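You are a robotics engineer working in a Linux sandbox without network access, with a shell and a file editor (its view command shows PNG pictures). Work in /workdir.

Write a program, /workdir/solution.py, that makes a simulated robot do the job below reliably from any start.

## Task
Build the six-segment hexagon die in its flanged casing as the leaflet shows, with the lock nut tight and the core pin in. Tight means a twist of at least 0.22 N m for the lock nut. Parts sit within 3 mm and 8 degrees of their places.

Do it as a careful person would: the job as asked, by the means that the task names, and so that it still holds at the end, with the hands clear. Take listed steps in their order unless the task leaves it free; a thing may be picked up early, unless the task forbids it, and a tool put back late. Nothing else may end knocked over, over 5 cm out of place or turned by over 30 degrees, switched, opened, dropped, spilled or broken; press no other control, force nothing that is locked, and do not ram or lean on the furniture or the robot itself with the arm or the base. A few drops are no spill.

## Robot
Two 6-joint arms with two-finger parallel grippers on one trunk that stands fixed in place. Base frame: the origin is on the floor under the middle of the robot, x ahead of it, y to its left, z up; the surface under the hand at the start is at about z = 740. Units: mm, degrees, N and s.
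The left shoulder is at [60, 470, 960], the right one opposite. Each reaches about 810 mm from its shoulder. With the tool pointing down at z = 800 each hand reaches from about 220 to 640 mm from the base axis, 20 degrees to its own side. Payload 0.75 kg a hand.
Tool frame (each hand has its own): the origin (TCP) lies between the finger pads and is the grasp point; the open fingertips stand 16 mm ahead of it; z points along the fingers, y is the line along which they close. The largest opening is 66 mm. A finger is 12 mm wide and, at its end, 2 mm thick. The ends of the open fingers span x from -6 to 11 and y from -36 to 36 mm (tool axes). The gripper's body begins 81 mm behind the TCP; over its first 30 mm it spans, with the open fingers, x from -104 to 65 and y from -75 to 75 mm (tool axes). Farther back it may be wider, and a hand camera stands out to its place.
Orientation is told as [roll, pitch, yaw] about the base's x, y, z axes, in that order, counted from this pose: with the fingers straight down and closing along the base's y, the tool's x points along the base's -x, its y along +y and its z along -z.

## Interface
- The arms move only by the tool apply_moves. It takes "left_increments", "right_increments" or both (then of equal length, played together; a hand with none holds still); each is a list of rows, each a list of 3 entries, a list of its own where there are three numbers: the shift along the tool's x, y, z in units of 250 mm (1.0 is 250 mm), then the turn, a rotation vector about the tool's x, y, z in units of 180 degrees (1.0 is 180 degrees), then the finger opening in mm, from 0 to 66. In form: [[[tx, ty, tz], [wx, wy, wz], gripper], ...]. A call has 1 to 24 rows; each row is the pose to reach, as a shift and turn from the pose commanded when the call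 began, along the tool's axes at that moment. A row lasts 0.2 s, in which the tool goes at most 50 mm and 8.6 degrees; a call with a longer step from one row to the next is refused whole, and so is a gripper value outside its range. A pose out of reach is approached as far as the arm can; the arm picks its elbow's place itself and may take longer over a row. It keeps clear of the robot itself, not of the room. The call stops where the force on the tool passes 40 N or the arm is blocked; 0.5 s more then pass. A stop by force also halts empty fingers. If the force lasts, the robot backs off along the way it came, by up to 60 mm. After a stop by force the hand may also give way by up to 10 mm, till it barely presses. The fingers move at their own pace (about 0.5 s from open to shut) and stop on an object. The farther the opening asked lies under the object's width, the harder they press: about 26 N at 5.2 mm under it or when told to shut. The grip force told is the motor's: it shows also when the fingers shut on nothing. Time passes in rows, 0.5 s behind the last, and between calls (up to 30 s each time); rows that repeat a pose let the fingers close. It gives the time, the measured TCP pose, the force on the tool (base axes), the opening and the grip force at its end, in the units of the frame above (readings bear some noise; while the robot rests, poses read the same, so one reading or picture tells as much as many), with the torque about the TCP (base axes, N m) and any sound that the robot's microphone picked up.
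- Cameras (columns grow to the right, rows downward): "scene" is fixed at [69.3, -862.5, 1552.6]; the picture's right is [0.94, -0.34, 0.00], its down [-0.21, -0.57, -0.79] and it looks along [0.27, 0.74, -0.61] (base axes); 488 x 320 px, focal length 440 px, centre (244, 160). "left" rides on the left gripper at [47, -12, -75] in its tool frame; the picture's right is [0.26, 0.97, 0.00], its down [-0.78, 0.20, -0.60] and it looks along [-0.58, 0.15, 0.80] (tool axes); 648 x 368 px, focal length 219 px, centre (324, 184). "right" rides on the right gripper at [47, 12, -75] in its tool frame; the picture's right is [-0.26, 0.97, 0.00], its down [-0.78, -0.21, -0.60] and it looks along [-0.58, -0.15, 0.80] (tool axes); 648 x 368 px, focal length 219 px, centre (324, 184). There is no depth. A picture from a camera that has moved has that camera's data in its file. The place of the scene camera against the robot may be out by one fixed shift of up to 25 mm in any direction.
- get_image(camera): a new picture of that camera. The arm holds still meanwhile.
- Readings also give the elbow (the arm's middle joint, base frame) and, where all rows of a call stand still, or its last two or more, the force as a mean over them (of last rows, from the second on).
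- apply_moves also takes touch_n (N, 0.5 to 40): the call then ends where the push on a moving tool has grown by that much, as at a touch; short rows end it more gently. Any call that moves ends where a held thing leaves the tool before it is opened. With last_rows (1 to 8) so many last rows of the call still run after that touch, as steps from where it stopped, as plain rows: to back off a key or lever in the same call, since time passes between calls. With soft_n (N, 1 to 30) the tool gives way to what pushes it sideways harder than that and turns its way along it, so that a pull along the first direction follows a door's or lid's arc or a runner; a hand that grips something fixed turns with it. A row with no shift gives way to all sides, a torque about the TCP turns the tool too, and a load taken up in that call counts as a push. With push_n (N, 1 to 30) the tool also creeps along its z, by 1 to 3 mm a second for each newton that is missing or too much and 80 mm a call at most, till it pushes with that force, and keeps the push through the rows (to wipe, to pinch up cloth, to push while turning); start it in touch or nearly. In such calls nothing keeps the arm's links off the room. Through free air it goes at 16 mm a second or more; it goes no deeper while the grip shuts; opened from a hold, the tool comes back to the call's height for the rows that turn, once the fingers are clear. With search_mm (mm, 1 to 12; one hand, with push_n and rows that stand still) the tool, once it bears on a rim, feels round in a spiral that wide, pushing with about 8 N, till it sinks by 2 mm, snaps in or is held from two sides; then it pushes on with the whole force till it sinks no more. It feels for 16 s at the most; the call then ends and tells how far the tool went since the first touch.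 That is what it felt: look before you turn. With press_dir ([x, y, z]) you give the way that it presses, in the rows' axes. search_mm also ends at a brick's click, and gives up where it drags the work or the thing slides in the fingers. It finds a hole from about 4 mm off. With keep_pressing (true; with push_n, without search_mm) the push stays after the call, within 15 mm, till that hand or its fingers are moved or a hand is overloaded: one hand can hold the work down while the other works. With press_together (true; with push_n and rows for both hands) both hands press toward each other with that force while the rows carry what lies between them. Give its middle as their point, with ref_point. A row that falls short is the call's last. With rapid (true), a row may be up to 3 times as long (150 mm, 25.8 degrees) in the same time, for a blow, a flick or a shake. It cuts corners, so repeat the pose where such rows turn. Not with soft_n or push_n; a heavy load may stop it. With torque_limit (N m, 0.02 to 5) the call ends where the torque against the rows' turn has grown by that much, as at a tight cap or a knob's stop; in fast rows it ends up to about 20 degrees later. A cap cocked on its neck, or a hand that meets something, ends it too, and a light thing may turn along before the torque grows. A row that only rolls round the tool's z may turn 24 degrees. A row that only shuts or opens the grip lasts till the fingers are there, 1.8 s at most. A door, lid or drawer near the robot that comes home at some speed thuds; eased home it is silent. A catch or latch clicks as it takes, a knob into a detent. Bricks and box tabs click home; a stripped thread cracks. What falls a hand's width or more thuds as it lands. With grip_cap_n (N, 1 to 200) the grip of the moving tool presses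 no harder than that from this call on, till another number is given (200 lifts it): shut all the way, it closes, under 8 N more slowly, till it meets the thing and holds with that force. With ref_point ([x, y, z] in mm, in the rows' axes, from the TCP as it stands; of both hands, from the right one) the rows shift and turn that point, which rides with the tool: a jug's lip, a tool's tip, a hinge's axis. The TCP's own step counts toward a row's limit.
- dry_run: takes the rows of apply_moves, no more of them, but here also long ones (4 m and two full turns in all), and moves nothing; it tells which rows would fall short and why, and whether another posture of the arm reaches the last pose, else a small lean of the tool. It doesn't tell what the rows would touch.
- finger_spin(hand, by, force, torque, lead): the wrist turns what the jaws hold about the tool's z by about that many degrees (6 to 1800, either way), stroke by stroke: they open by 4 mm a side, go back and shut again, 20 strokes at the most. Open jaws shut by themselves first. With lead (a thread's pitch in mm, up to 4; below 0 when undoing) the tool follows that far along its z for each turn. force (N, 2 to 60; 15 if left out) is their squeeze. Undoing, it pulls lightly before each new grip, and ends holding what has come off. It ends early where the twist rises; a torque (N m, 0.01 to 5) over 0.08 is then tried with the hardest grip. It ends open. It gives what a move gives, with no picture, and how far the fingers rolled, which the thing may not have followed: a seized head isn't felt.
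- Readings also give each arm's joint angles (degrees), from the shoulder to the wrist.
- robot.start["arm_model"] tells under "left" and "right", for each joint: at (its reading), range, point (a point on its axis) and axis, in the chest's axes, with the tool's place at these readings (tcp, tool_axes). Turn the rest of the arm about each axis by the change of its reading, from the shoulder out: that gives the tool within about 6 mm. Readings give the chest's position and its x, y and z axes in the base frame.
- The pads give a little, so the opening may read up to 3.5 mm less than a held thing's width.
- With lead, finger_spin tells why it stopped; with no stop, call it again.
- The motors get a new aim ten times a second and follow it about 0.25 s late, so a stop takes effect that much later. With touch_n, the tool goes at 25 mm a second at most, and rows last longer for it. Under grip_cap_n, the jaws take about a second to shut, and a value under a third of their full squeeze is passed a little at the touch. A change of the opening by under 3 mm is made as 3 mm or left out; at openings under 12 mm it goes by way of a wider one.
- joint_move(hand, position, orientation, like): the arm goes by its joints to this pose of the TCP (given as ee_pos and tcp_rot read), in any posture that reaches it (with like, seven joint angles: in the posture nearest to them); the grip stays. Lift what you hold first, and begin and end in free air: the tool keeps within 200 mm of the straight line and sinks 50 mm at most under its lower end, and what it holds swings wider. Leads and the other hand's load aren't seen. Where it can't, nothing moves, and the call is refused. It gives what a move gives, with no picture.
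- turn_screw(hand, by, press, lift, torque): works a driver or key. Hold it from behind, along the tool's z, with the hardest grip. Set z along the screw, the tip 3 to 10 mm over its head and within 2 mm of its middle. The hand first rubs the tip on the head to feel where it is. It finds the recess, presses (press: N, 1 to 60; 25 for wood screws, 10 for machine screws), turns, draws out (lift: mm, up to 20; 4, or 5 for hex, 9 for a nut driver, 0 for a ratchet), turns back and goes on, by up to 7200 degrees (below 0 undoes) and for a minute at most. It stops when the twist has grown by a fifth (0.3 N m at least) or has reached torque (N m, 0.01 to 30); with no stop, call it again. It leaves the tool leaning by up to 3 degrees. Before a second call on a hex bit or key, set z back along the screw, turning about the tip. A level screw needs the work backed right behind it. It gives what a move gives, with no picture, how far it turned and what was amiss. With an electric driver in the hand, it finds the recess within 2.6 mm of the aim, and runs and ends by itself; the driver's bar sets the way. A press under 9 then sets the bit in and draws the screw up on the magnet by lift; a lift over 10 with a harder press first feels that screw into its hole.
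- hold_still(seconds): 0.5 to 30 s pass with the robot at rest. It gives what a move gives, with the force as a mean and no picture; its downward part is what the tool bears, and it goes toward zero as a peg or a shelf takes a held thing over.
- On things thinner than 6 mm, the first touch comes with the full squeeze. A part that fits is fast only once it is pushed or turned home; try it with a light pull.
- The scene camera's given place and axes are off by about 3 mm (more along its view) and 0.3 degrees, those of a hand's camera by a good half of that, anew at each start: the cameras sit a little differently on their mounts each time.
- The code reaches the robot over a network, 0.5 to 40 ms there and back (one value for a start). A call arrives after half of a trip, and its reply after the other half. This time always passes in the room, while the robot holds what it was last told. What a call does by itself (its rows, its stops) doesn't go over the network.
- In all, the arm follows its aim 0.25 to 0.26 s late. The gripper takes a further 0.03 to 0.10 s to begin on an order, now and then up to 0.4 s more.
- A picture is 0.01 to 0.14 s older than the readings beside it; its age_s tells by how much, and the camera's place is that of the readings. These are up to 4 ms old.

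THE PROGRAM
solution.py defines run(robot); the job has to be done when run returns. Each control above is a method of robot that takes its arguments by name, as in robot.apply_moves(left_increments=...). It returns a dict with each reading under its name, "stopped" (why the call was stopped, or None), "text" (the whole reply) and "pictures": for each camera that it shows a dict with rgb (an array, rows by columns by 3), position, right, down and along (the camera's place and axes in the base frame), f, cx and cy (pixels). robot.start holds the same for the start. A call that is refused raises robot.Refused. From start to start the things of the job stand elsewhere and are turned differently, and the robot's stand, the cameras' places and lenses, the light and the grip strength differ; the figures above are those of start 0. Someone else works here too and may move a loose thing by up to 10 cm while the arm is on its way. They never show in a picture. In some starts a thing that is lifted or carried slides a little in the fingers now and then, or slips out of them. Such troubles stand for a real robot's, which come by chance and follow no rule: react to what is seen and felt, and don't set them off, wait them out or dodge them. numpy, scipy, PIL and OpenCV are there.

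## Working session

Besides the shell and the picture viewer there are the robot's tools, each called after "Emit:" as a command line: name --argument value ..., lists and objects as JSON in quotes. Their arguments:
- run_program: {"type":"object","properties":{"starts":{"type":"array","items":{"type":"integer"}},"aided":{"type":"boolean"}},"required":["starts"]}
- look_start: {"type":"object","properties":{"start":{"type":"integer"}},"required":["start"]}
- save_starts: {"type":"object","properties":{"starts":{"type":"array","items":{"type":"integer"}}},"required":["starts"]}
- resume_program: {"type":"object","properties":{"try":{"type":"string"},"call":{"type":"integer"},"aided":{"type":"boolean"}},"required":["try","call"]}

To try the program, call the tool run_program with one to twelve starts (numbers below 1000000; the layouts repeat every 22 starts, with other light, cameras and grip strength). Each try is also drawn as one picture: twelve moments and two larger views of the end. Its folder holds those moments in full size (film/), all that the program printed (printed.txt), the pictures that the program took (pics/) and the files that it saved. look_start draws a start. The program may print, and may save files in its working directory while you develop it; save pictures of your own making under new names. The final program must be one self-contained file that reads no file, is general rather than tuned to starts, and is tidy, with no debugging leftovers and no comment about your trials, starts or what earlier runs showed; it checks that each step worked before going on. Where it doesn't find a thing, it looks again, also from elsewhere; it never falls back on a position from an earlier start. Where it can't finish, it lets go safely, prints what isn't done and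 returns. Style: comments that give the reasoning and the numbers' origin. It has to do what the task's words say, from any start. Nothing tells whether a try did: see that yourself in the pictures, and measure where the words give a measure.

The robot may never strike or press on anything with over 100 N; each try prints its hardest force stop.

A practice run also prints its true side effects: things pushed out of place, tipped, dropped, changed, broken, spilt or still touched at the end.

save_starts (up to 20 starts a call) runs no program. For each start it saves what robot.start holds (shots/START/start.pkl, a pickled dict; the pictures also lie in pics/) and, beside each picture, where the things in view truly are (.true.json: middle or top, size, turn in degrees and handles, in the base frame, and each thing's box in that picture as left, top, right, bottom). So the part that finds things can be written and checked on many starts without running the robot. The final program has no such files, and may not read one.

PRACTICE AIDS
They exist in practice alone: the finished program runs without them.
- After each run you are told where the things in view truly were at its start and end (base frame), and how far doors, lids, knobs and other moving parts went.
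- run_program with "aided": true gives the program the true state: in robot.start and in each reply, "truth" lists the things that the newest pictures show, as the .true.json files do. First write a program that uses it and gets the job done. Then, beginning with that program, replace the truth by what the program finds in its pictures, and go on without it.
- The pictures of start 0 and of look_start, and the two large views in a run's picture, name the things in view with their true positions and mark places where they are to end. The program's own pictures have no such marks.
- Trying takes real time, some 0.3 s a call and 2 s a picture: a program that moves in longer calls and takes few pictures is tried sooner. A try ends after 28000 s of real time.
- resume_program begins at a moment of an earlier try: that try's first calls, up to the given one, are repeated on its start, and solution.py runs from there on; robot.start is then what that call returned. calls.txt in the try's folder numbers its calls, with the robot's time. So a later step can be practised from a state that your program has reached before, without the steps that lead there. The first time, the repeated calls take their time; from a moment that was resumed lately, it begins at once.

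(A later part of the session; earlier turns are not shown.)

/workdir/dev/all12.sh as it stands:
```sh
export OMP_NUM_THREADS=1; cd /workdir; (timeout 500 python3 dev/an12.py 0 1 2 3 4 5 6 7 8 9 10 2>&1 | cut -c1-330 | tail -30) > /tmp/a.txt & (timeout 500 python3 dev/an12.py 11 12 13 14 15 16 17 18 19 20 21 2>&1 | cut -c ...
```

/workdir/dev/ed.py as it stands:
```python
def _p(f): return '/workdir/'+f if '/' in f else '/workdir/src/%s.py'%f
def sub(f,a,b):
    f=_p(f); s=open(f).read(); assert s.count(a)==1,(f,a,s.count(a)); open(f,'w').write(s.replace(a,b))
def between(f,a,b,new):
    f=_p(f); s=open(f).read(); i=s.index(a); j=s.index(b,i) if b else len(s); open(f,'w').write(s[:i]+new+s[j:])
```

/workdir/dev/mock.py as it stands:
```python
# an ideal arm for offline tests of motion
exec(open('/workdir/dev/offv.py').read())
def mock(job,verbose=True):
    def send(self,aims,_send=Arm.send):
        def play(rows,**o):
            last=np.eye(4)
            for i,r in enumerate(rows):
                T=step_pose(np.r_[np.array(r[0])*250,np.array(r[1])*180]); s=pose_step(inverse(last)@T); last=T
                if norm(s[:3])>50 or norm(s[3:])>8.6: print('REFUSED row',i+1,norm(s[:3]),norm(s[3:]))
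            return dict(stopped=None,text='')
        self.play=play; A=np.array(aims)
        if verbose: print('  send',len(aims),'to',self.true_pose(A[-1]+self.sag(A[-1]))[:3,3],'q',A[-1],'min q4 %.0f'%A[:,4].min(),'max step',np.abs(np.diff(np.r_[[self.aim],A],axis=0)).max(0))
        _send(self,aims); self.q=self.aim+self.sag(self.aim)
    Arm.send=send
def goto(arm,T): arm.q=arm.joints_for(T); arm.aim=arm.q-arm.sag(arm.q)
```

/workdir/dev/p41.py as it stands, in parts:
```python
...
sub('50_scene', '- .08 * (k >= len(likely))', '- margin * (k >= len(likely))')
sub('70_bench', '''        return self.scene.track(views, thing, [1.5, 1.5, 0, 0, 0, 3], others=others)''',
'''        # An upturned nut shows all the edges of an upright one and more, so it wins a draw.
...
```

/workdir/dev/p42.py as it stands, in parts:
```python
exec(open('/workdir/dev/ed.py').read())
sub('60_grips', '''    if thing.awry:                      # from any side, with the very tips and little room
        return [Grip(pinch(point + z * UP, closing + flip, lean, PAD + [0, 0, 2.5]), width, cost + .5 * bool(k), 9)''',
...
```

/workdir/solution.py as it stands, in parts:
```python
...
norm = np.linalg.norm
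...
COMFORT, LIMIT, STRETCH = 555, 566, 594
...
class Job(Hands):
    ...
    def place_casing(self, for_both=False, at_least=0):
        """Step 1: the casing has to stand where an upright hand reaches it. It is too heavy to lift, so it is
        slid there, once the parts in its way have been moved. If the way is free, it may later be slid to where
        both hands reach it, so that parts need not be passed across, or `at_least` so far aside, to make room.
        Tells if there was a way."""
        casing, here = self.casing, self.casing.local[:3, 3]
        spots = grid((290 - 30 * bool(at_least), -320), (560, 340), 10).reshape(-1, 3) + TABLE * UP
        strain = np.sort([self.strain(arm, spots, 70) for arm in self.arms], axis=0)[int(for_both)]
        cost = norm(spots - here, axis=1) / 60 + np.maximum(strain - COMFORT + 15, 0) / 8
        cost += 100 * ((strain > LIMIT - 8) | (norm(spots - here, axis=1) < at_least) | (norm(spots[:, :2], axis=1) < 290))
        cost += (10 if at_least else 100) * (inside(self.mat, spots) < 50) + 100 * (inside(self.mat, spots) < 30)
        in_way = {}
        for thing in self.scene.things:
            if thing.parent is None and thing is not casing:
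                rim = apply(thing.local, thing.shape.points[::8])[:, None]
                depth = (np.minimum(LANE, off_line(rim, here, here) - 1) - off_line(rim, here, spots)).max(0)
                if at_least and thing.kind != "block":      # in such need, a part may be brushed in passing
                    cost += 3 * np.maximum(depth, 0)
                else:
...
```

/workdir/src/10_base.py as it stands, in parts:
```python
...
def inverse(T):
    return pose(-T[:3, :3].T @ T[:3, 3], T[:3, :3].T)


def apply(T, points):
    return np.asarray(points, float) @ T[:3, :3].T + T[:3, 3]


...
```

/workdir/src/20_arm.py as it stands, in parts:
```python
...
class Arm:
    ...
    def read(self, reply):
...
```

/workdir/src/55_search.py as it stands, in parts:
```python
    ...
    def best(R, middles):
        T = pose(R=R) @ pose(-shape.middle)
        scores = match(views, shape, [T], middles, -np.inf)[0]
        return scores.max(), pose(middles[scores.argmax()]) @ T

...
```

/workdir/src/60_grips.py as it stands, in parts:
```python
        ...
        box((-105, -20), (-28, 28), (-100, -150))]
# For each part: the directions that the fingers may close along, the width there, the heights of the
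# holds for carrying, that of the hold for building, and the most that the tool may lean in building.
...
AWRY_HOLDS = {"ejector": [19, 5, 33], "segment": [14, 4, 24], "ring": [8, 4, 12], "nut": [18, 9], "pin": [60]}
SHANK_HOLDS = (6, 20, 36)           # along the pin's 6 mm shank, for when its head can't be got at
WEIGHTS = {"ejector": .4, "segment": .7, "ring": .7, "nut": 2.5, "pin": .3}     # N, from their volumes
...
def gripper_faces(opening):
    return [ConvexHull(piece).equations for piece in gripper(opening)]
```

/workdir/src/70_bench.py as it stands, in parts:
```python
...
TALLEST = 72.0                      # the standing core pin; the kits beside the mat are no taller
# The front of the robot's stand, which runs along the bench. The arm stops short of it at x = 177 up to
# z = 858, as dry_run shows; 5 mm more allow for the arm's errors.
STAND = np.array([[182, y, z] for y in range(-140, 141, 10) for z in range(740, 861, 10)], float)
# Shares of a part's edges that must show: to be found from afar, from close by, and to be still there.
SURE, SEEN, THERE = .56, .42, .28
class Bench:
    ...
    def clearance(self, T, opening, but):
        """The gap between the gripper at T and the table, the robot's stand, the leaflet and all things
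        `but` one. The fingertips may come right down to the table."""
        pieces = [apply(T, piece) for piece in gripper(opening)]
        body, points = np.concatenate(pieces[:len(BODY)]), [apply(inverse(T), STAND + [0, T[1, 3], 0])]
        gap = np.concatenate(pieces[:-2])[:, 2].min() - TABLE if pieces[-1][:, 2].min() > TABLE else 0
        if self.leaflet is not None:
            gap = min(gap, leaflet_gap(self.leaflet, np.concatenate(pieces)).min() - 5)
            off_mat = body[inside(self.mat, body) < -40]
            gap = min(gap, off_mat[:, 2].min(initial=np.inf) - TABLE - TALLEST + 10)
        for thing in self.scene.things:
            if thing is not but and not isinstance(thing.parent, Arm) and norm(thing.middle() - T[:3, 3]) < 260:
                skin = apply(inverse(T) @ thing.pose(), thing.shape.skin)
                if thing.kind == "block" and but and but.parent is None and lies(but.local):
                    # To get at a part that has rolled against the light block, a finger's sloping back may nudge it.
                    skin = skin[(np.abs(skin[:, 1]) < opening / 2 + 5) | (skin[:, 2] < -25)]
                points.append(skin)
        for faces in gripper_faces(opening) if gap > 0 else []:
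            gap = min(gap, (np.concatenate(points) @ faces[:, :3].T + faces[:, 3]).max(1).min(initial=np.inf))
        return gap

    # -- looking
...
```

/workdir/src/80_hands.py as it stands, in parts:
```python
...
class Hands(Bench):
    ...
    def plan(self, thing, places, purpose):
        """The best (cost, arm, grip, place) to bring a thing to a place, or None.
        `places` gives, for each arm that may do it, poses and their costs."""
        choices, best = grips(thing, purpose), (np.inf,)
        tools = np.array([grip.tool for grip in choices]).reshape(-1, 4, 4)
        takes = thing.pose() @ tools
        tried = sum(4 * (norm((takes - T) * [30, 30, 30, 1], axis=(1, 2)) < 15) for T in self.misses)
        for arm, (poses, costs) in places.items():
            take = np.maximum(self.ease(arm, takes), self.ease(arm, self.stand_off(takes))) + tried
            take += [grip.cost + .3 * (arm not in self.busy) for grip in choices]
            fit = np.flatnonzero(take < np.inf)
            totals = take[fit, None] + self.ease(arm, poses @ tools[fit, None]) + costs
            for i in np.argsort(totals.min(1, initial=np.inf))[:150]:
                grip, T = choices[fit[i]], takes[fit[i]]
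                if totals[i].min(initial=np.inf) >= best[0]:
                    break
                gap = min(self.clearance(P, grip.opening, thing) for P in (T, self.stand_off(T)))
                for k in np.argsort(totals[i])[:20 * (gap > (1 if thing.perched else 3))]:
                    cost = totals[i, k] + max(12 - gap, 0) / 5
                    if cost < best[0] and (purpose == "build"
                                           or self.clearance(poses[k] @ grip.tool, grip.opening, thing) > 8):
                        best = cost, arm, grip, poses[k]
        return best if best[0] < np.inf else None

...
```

```bash
cd /workdir && bash dev/all12.sh > /tmp/before.txt; cat > /tmp/e2.py <<'E'
exec(open('dev/ed.py').read())
sub('70_bench','''# The front of the robot's stand, which runs along the bench. The arm stops short of it at x = 177 up to
# z = 858, as dry_run shows; 5 mm more allow for the arm's errors.
STAND = np.array([[182, y, z] for y in range(-140, 141, 10) for z in range(740, 861, 10)], float)
''','')
sub('60_grips','''SHANK_HOLDS = (6, 20, 36) ''','''SHANK_HOLDS = (6, 20, 36) ''')
sub('60_grips','''# For each part: the directions''','''# The front of the robot's stand, which runs along the bench. The robot keeps its grippers beyond x = 177
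# up to z = 858, as dry_run tells; 5 mm more allow for the arm's errors.
STAND = np.array([[182, y, z] for y in range(-140, 141, 10) for z in range(740, 861, 10)], float)
# For each part: the directions''')
open('src/60_grips.py','a').write('''

def gap_to(points, opening):
    """The gap between the gripper and points in the tool frame."""
    return min((points @ faces[:, :3].T + faces[:, 3]).max(1).min(initial=np.inf) for faces in gripper_faces(opening))


def stand_seen_from(T):
    """The nearest stretch of the robot's stand, in the frame of the tool at T."""
    return apply(inverse(T), STAND + [0, T[1, 3], 0])
''')
sub('70_bench','[apply(inverse(T), STAND + [0, T[1, 3], 0])]','[stand_seen_from(T)]')
sub('70_bench','''        for faces in gripper_faces(opening) if gap > 0 else []:
            gap = min(gap, (np.concatenate(points) @ faces[:, :3].T + faces[:, 3]).max(1).min(initial=np.inf))
        return gap
''','''        return min(gap, gap_to(np.concatenate(points), opening)) if gap > 0 else gap
''')
sub('80_hands','''                    cost = totals[i, k] + max(12 - gap, 0) / 5
                    if cost < best[0] and (purpose == "build"
                                           or self.clearance(poses[k] @ grip.tool, grip.opening, thing) > 8):
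''','''                    cost, there = totals[i, k] + max(12 - gap, 0) / 5, poses[k] @ grip.tool
                    if cost < best[0] and (gap_to(stand_seen_from(there), grip.opening) if purpose == "build"
                                           else self.clearance(there, grip.opening, thing)) > 8:
''')
E
python3 /tmp/e2.py; bash dev/all12.sh > /tmp/after.txt; diff <(cut -d' ' -f1,2,4- /tmp/before.txt) <(cut -d' ' -f1,2,4- /tmp/after.txt); wc -l /tmp/after.txt; awk '{print $NF}' /tmp/after.txt | tr '\n' ' '; cat dev/an12.py | head -30
```

```text
22 /tmp/after.txt
r:pin10 r:pin0 r:pin30 r:pin20 r:pin35 r:pin30 r:pin5 r:pin0 r:pin10 r:pin15 r:pin45 r:pin5 r:pin0 r:pin0 r:pin30 r:pin20 r:pin5 l:pin40 r:pin0 r:pin0 r:pin5 r:pin10 # offline: play the whole plan for each layout with nominal arms
exec(open('/workdir/dev/lib.py').read())
class Done(Exception): pass
def sim(s, mod=None):
    st=pickle.load(open(f'/workdir/shots/{s}/start.pkl','rb'))
    class R: start=st
    job=Job(R); tr=truth(s); out=[]
    seen=set()
    for k,c,yaw,tilt in tr:
        if k in SHAPES and not (k=='nut' and c[1]>330) :
            if k=='nut' and 'nut' in seen: continue
            seen.add(k)
            T=standing(c[0],c[1],yaw)
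            if k=='pin': T=raised(T,6)
            if k=='ejector' and tilt: T=T@LYING[k][0]
            job.scene.add(Thing(k,T))
    if not job.scene.of_kind('block'):
        T=job.scene.of_kind('pin')[0].local; job.scene.add(Thing('block',raised(T,-6)@pose([-21,0,0])))
    for k in WANTED: WANTED[k]=len(job.scene.of_kind(k))
    ys=np.array([t.middle()[1] for t in job.scene.things]); y0=np.median(ys)
    job.mat=ConvexHull(np.array([[215,y0-330],[215,y0+330],[680,y0-330],[680,y0+330]])).equations; job.leaflet=standing(690,y0,0)
    def pick(arm,thing,grip): job.cur=(arm,thing,grip); job.busy={arm}; T=thing.pose()@grip.tool; out.append('%s:%s%d'%(arm.name[0],thing.kind[:3],np.degrees(np.arccos(-T[2,2]))+.5))
    def sd(arm,place): job.scene.put(job.cur[1],resting(job.cur[1].kind,place)); out[-1]+='>(%d,%d%s)'%(*place[:2,3],' L%d'%np.degrees(np.arccos(np.clip(place[2,0],-1,1))) if lies(place) else '')
    def build_in(arm,t): job.scene.put(t,t.seat,job.casing)
    def screw(): job.twist=1
    def slide(arm,thing,grip,place): out.append('%s:SLIDE%s%d>(%d,%d)'%(arm.name[0],thing.kind[:3],np.degrees(np.arccos(-(thing.pose()@grip.tool)[2,2]))+.5,*place[:2,3])); job.scene.put(thing,place); job.busy={arm}
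    def slide_die(d): out.append('SLIDEDIE>(%d,%d)'%tuple((job.casing.middle()+d)[:2])); job.scene.put(job.casing,pose(d)@job.casing.local)
    job.slide_die=slide_die; job.pick=pick; job.set_down=sd; job.build_in=build_in; job.screw=screw; job.slide=slide
    if mod: mod(job)
    t=time.time()
```

```bash
cd /workdir && export OMP_NUM_THREADS=1; timeout 250 python3 dev/mc2.py segment 5 036_start121 036_start122 036_start123 2>&1 | tail -3 | cut -c1-500; timeout 250 python3 dev/mc3.py segment 2 036_start125 036_start126 2>&1 | tail -3 | cut -c1-500; cat src/*.py > solution.py; python3 -m py_compile solution.py; awk 'length>122' solution.py | wc -l; python3 -m pyflakes solution.py 2>&1 | head; cp -r src src_bak8; cp solution.py final_v2.py
```

```text
{'top': [10, 0], 'lean': [5, 0], 'flat': [9, 0]} 
[(200, [3, 0]), (225, [2, 0]), (250, [6, 0]), (275, [5, 0])] 
1
python3.13: No module named pyflakes
```

```bash
cd /workdir && awk 'length>122{print FILENAME": "FNR": "$0}' src/*.py; cat src/30_shapes.py src/40_view.py
```

```text
src/90_job.py: 201:         cost += 100 * ((strain > LIMIT - 8) | (norm(spots - here, axis=1) < at_least) | (norm(spots[:, :2], axis=1) < 290))


# ---------------------------------------------------------------------------- shapes

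def polygon(corners, radius, first=0.0):
    angles = (first + np.arange(corners) * 360 / corners) * RAD
    return radius * np.c_[np.cos(angles), np.sin(angles)]


def circle(diameter):
    return polygon(48, diameter / 2)


def hexagon(across_flats):
    return polygon(6, across_flats / np.sqrt(3), 30)


def oblong(x, y):
    return np.array([[-x, -y], [x, -y], [x, y], [-x, y]]) / 2


def level(outline, z):
    return np.c_[outline, np.full(len(outline), float(z))]


class Shape:
    """A part as a camera sees it: points along its edges, and convex cells that may hide them.

    `solids` and `hollows` are stacks of (height, outline); the origin is the middle of the foot.
    The shape looks the same after a turn by `period`. Seen from above, a hollow is black below the height `dark`.
    """

    def __init__(self, solids, hollows=(), period=360, dark=0):
        self.period, self.dark, self.cells, self.views, edges = period, dark, [], {}, []
        for stack, sign in [(s, 1) for s in solids] + [(h, -1) for h in hollows]:
            rims = [level(outline, z) for z, outline in stack]
            for rim in rims:
                edges += [(a, b, 0 * a, 0 * a, sign) for a, b in zip(rim, np.roll(rim, -1, 0))]
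            for low, high in zip(rims, rims[1:]):
                faces = np.cross(np.roll(low, -1, 0) - low, high - low)
                faces /= norm(faces, axis=1)[:, None]
                self.cells.append((np.r_[faces, [-UP, UP]], np.r_[(faces * low).sum(1), -low[0, 2], high[0, 2]], sign))
                for a, b, m, n in zip(low, high, faces, np.roll(faces, 1, 0)):
                    smooth = m @ n > .97        # such an edge shows only as part of the outline
                    edges.append((a, b, m * smooth, n * smooth, sign))
        rows, dim = [], []
        for a, b, m, n, sign in edges:
            count = int(round(norm(b - a) / 1.3)) or int(a[2] == b[2])
            rows += [(a + (b - a) * (k + .5) / count, (b - a) / count, m, n) for k in range(count)]
            dim += [sign < 0 and a[2] < dark] * count
        self.dim = np.array(dim)
        self.points, self.tangents, self.faces, self.next_faces = np.array(rows).transpose(1, 0, 2)
        self.hull = np.concatenate([level(outline, z) for stack in solids for z, outline in stack])
        self.height = self.hull[:, 2].max()
        self.middle = (self.hull.min(0) + self.hull.max(0)) / 2
        self.radius = norm(self.hull - self.middle, axis=1).max()
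        spots = grid(self.hull.min(0) + 2, self.hull.max(0), 4).reshape(-1, 3)
        tops = spots + np.outer(self.relief(spots), UP)
        self.skin = np.r_[self.points[::4], tops[tops[:, 2] > 0]]       # where a finger could land

    def relief(self, spots):
        """The height of the material over these points of the foot's plane."""
        heights = np.arange(.25, self.height, .5)
        filled = 0
        for faces, offsets, sign in self.cells:
            within = (spots[..., :2] @ faces[:-2, :2].T <= offsets[:-2] - faces[:-2, 2] * offsets[-1]).all(-1)
            filled = filled + sign * within[..., None] * ((heights > -offsets[-2]) & (heights < offsets[-1]))
        return ((filled > 0) * (heights + .25)).max(-1)

    def hides(self, points, eye):
        """Whether the lines from these points to the eye pass through the material."""
        rays, share = eye - points, 0
        for faces, offsets, sign in self.cells:
            rate = rays @ faces.T
            reach = (offsets - points @ faces.T) / np.where(np.abs(rate) < 1e-9, 1e-9, rate)
            leave = np.where(rate > -1e-9, reach, 1).min(1, initial=1)
            enter = np.where(rate > -1e-9, 0, reach).max(1, initial=0)
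            share = share + sign * np.maximum(leave - enter, 0)
        return share * norm(rays, axis=1) > .4

    def edges(self, eye):
        """The edge points and their tangents that are in sight of the eye."""
        rays = eye - self.points
        outline = (rays * self.faces).sum(1) * (rays * self.next_faces).sum(1) <= 0
        i = np.flatnonzero(outline & ~(self.dim & (eye[2] > self.dark)))
        i = i[~self.hides(self.points[i], eye)]
        return self.points[i], self.tangents[i]

    def sketch(self, eye):
        """About 60 of those points, remembered for each direction of view."""
        way = (eye - self.middle) / norm(eye - self.middle)
        key = tuple(np.rint(way * 8))
        if key not in self.views:
            points, tangents = self.edges(self.middle + 250 * np.array(key) / norm(key))
            weight = np.cumsum(norm(np.cross(tangents, way), axis=1))
            i = np.unique(np.searchsorted(weight, (np.arange(60) + .5) / 60 * weight[-1]))
            self.views[key] = points[i], tangents[i]
        return self.views[key]


# The parts' sizes were measured in the hand cameras' pictures. A small chamfer shows as one edge.
SEGMENT_SEAT = 12.9                 # from the die's axis to the middle of a seated segment
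HOLE_FLOOR, POCKET_FLOOR, BOSS_TOP = 8.0, 22.0, 34.0
WEDGE = np.array([[-5.95, -3.7], [5.95, -10.6], [5.95, 10.6], [-5.95, 3.7]])     # the die's axis lies along -x
FLANGE = np.r_[polygon(72, 46, 2.5)[np.abs(polygon(72, 46, 2.5)[:, 1]) < 28], oblong(71.2, 58.3)]
FLANGE = FLANGE[np.argsort(np.arctan2(FLANGE[:, 1], FLANGE[:, 0]))]
SHAPES = {
    "casing": Shape([[(0, FLANGE), (21.6, FLANGE)], [(21.6, circle(50)), (33, circle(50)), (BOSS_TOP, circle(48.3))]],
                    [[(21.5, hexagon(39)), (BOSS_TOP, hexagon(39))],
                     [(HOLE_FLOOR, hexagon(14.8)), (21.5, hexagon(14.8))]], 180),
    "ejector": Shape([[(.6, hexagon(13.4)), (37.4, hexagon(13.4))]], [[(.6, circle(6.4)), (37.4, circle(6.4))]], 60),
    "segment": Shape([[(.55, WEDGE), (27.45, WEDGE)]]),
    "ring": Shape([[(0, circle(49)), (16, circle(49))]], [[(0, hexagon(39.2)), (16, hexagon(39.2))]], 60),
    "nut": Shape([[(0, circle(58)), (30, circle(58))]],
                 [[(0, circle(51)), (24, circle(51))], [(24, circle(25)), (30, circle(25))]], 0, 25),
    "pin": Shape([[(0, circle(6)), (53, circle(6))], [(53, circle(12)), (66, circle(12))]], period=0),
    "block": Shape([[(0, oblong(98, 56)), (26, oblong(98, 56))]], period=180),
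}

# A finger in the tool frame, its pad at y = 0 and its back towards +y: a wedge, and a bulge at its root.
FINGER = np.array([[-.9, -.2, 16.1], [8.4, -.2, 16.1], [-.9, 2.6, 16.1], [8.4, 2.6, 16.1],
                   [-27.8, 7.0, -60], [24.2, 7.0, -60], [24.2, 34.4, -60], [-27.8, 34.4, -60]])
FEELER = FINGER + [0, 0, 2] * (FINGER[:, 2:] > 0)       # the tips touch 2 mm ahead of what the camera shows of them
FINGER_ROOT = np.array([[x, y, z] for x in (-26, 23)
                        for y, z in ((8, -45), (8, -75), (50, -75), (46, -48), (36, -38), (26, -38))], float)


def on_finger(points, side, opening):
    return (points + [0, opening / 2, 0]) * [1, side, 1]


# ---------------------------------------------------------------------------- pictures

class View:
    """A hand camera's picture, and the arm's readings at that time."""

    def __init__(self, arm, picture):
        self.arm, self.q, self.opening = arm, arm.q.copy(), arm.opening
        self.wobble = np.zeros(6)       # the hand's pose beyond what the arm's errors explain
        self.f, self.centre = picture["f"], np.array([picture["cx"], picture["cy"]]) - .5
        self.take(picture["rgb"])
        self.update()
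        self.cover()

    def take(self, rgb):
        self.rgb, self.size = rgb, np.array(rgb.shape[1::-1])
        # The root evens out the grain, and lets edges on dark parts count.
        self.tone = cv2.GaussianBlur(16 * np.sqrt(rgb.astype(np.float32) + 6), (0, 0), .6)

    def cover(self):
        """Marks the pixels that the fingers take up, and the picture's rim."""
        self.covered, self.marks = np.zeros(self.rgb.shape[:2], np.uint8), None
        for side in (1, -1):
            for hull in (FINGER, FINGER_ROOT):
                pixels = self.pixels(apply(inverse(self.arm.mount), on_finger(hull, side, self.opening)))
                cv2.fillConvexPoly(self.covered, cv2.convexHull(np.rint(pixels).astype(np.int32)), 1)
        self.covered = cv2.dilate(self.covered, np.ones((5, 5), np.uint8))
        self.covered[[0, 1, 2, -3, -2, -1]] = self.covered[:, [0, 1, 2, -3, -2, -1]] = 1

    def update(self):
        self.tool = self.arm.true_pose(self.q, wobble=self.wobble)
        self.T = self.tool @ self.arm.mount

    def pixels(self, points):
        """Projects points given in the camera's frame."""
        return points[..., :2] / np.maximum(points[..., 2:], 1) * self.f + self.centre

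    def at(self, pixels):
        """Index of these pixels in the picture; those outside fall on its rim, which is covered."""
        i = np.rint(np.clip(pixels, 0, self.size - 1)).astype(int)
        return i[..., 1], i[..., 0]

    def spot(self, points):
        return self.at(self.pixels(apply(inverse(self.T), points)))

    def sees(self, points, within=480):
        return (self.covered[self.spot(points)] == 0) & (norm(points - self.T[:3, 3], axis=-1) < within)

    def project_edges(self, points, tangents):
        """Pixels, normals and lengths in the picture of edge points given in the camera's frame."""
        pixels = self.pixels(points)
        along = self.pixels(points + tangents / 2) - self.pixels(points - tangents / 2)
        length = norm(along, axis=-1) + 1e-9
        return pixels, along[..., ::-1] * [1, -1] / length[..., None], length

    def crossings(self, pixels, normals, reach):
        """Along each normal, the offsets of the picture's edges and their weights (0 to 1)."""
        offsets = np.arange(-reach - 1, reach + 1.01, .5)
        profile = 0
        for shift, share in ((-1.3, .3), (0, .4), (1.3, .3)):
            line = (pixels + shift * normals[:, ::-1] * [-1, 1])[:, None] + normals[:, None] * offsets[:, None]
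            profile = profile + share * cv2.remap(self.tone, line.astype(np.float32), None, cv2.INTER_CUBIC,
                                                  borderMode=cv2.BORDER_REPLICATE)
        slope = norm(profile[:, 2:] - profile[:, :-2], axis=2)
        a, b, c = slope[:, :-2], slope[:, 1:-1], slope[:, 2:]
        peak = (b > a) & (b >= c)
        return (offsets[2:-2] + .25 * peak * (a - c) / np.minimum(a - 2 * b + c, -1e-6),
                peak * b * b / (b * b + 12 ** 2))       # grain alone gives slopes of about 4

    def edge_marks(self):
        """For eight directions, how much more of an edge runs that way at each pixel than the other ways."""
        if self.marks is None:
            soft = cv2.GaussianBlur(self.tone, (0, 0), .7)
            dx, dy = cv2.Sobel(soft, -1, 1, 0) / 8, cv2.Sobel(soft, -1, 0, 1) / 8
            xx, xy, yy = (dx * dx).sum(2), (dx * dy).sum(2), (dy * dy).sum(2)
            turns = np.arange(8, dtype=np.float32)[:, None, None] * np.pi / 4
            across = np.maximum((xx - yy) * np.cos(turns) + 2 * xy * np.sin(turns), 0)
            marks = across / (xx + yy + 8 ** 2)
            self.marks = ((marks - .5 * marks.mean(0)) * (self.covered == 0)).astype(np.float16)
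            self.near_edges = cv2.blur(marks.max(0) * (self.covered == 0), (17, 17)) > .1
        return self.marks

    def blank(self, pixels, normals):
        """Takes edges that are accounted for out of the marks."""
        marks, ways = self.edge_marks(), np.rint(heading(normals) / 22.5).astype(int)
        for offset in grid((-1, -1), (1, 1), 1).reshape(-1, 3)[:, :2]:
            for turn in (-1, 0, 1):
                marks[((ways + turn) % 8, *self.at(pixels + offset))] = 0

    def tally(self, points, tangents, shifts):
        """For edge points moved by each shift: the sum of the marks they meet, and how many are in sight."""
        T = inverse(self.T)
        points, moves = apply(T, points), (shifts @ T[:3, :3].T).astype(np.float32)[:, None]
        normals = self.project_edges(points + moves.mean(0), tangents @ T[:3, :3].T)[1]
        ways = np.rint(heading(normals) / 22.5).astype(int) % 8
        rows, columns = self.at(self.pixels(points.astype(np.float32) + moves))
        return np.array([self.edge_marks()[ways, rows, columns].sum(1, dtype=np.float32),
                         (self.covered[rows, columns] == 0).sum(1)])

    def busy(self):
        """The pixels that have edges within a part's width."""
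        self.edge_marks()
        return self.near_edges

    def hues(self):
        """Green over red and green over blue, as logarithms, and the logarithm of the brightness."""
        logs = np.log(cv2.GaussianBlur(self.rgb.astype(np.float32), (0, 0), 1) + 8)
        return logs[..., 1] - logs[..., 0], logs[..., 1] - logs[..., 2], logs.mean(2)

    def mat(self):
        """The pixels of the green mat: large smooth patches of its hue, which lies 0.15 from grey."""
        red, blue, light = self.hues()
        slope = np.hypot(cv2.Sobel(light, -1, 1, 0), cv2.Sobel(light, -1, 0, 1)) / 8
        like = (np.hypot(red - self.arm.green[0], blue - self.arm.green[1]) < .06) & (slope < .035) & (light > 4)
        like &= self.covered == 0
        _, labels, stats, _ = cv2.connectedComponentsWithStats(like.astype(np.uint8), connectivity=4)
        return (stats[:, cv2.CC_STAT_AREA] > 1000)[labels] & like

    def islands(self):
        """Rays (in the camera's frame) to whatever stands free on the mat, and its solid angles."""
        things = cv2.erode((~self.mat() | (self.covered > 0)).astype(np.uint8), np.ones((3, 3), np.uint8))
        _, labels, stats, middles = cv2.connectedComponentsWithStats(things)
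        keep = np.setdiff1d(np.flatnonzero(stats[:, cv2.CC_STAT_AREA] > 30), np.r_[0, labels[self.covered > 0]])
        rays = np.c_[(middles[keep] - self.centre) / self.f, np.ones(len(keep))]
        length = norm(rays, axis=1)
        return rays / length[:, None], stats[keep, cv2.CC_STAT_AREA] / self.f ** 2 / length ** 3


def ground(T, rays, height=TABLE):
    """Where a camera's rays meet a level plane."""
    rays = rays @ T[:3, :3].T
    return T[:3, 3] + rays * ((height - T[2, 3]) / np.minimum(rays[..., 2:], -.05))


def fit_green(arm, views):
    """Each camera has its own colour cast. The mat's hue is the usual one in the middle of the bench."""
    spots = grid((280, -80), (540, 240), 4).reshape(-1, 3) + TABLE * UP
    hues = np.concatenate([np.dstack(view.hues()[:2])[view.spot(spots[view.sees(spots)])] for view in views])
    arm.green = np.median(hues, axis=0)


def fit_mount(arm, views):
    """Finds how the camera sits on the hand, from the outline of the open fingers.

    In the median of the views the fingers stay sharp and the room behind them is wiped out.
    """
    view = copy.copy(views[0])
    view.take(np.median([v.rgb for v in views], axis=0))
    points, tangents = [], []
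    for side in (1, -1):
        corners = on_finger(FINGER, side, view.opening)
        for a, b, shares in ((3, 6, (.04, .5)), (0, 4, (.04, .5)), (0, 1, (.2, .8))):
            tangents += [(corners[b] - corners[a]) / norm(corners[b] - corners[a])] * 14
            points += [corners[a] + (corners[b] - corners[a]) * f for f in np.linspace(*shares, 14)]

    def outline(x):
        T = inverse(arm.mount @ step_pose(x * [1.3, 1.3, 1.3, .1, .1, .1]))
        return view.project_edges(apply(T, points), tangents @ T[:3, :3].T)[:2]

    x = np.zeros(6)
    for reach in (12, 7, 4, 2):
        pixels, normals = outline(x)
        offsets, strengths = view.crossings(pixels, normals, reach)
        goal = pixels + normals * offsets[np.arange(len(pixels)), strengths.argmax(1), None]
        x = least_squares(lambda x: np.r_[np.arcsinh(((outline(x)[0] - goal) * normals).sum(1) / .3) / 2, x], x).x
    arm.mount = arm.mount @ step_pose(x * [1.3, 1.3, 1.3, .1, .1, .1])
    for view in views:
        view.update()
        view.cover()
```

```bash
cd /workdir && export OMP_NUM_THREADS=1; cat > /tmp/e3.py <<'E'
exec(open('dev/ed.py').read())
sub('90_job','''        cost = norm(spots - here, axis=1) / 60 + np.maximum(strain - COMFORT + 15, 0) / 8
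        cost += 100 * ((strain > LIMIT - 8) | (norm(spots - here, axis=1) < at_least) | (norm(spots[:, :2], axis=1) < 290))
''','''        way = norm(spots - here, axis=1)
        cost = way / 60 + np.maximum(strain - COMFORT + 15, 0) / 8
        cost += 100 * ((strain > LIMIT - 8) | (way < at_least) | (norm(spots[:, :2], axis=1) < 290))
''')
E
python3 /tmp/e3.py; bash dev/all12.sh > /tmp/after.txt; diff <(cut -d' ' -f1,2,4- /tmp/before.txt) <(cut -d' ' -f1,2,4- /tmp/after.txt); cat src/*.py > solution.py; python3 -m py_compile solution.py; awk 'length>122' solution.py | wc -l; rm -rf src_bak8; cp -r src src_bak8; cp solution.py final_v2.py
```

```text
0
```

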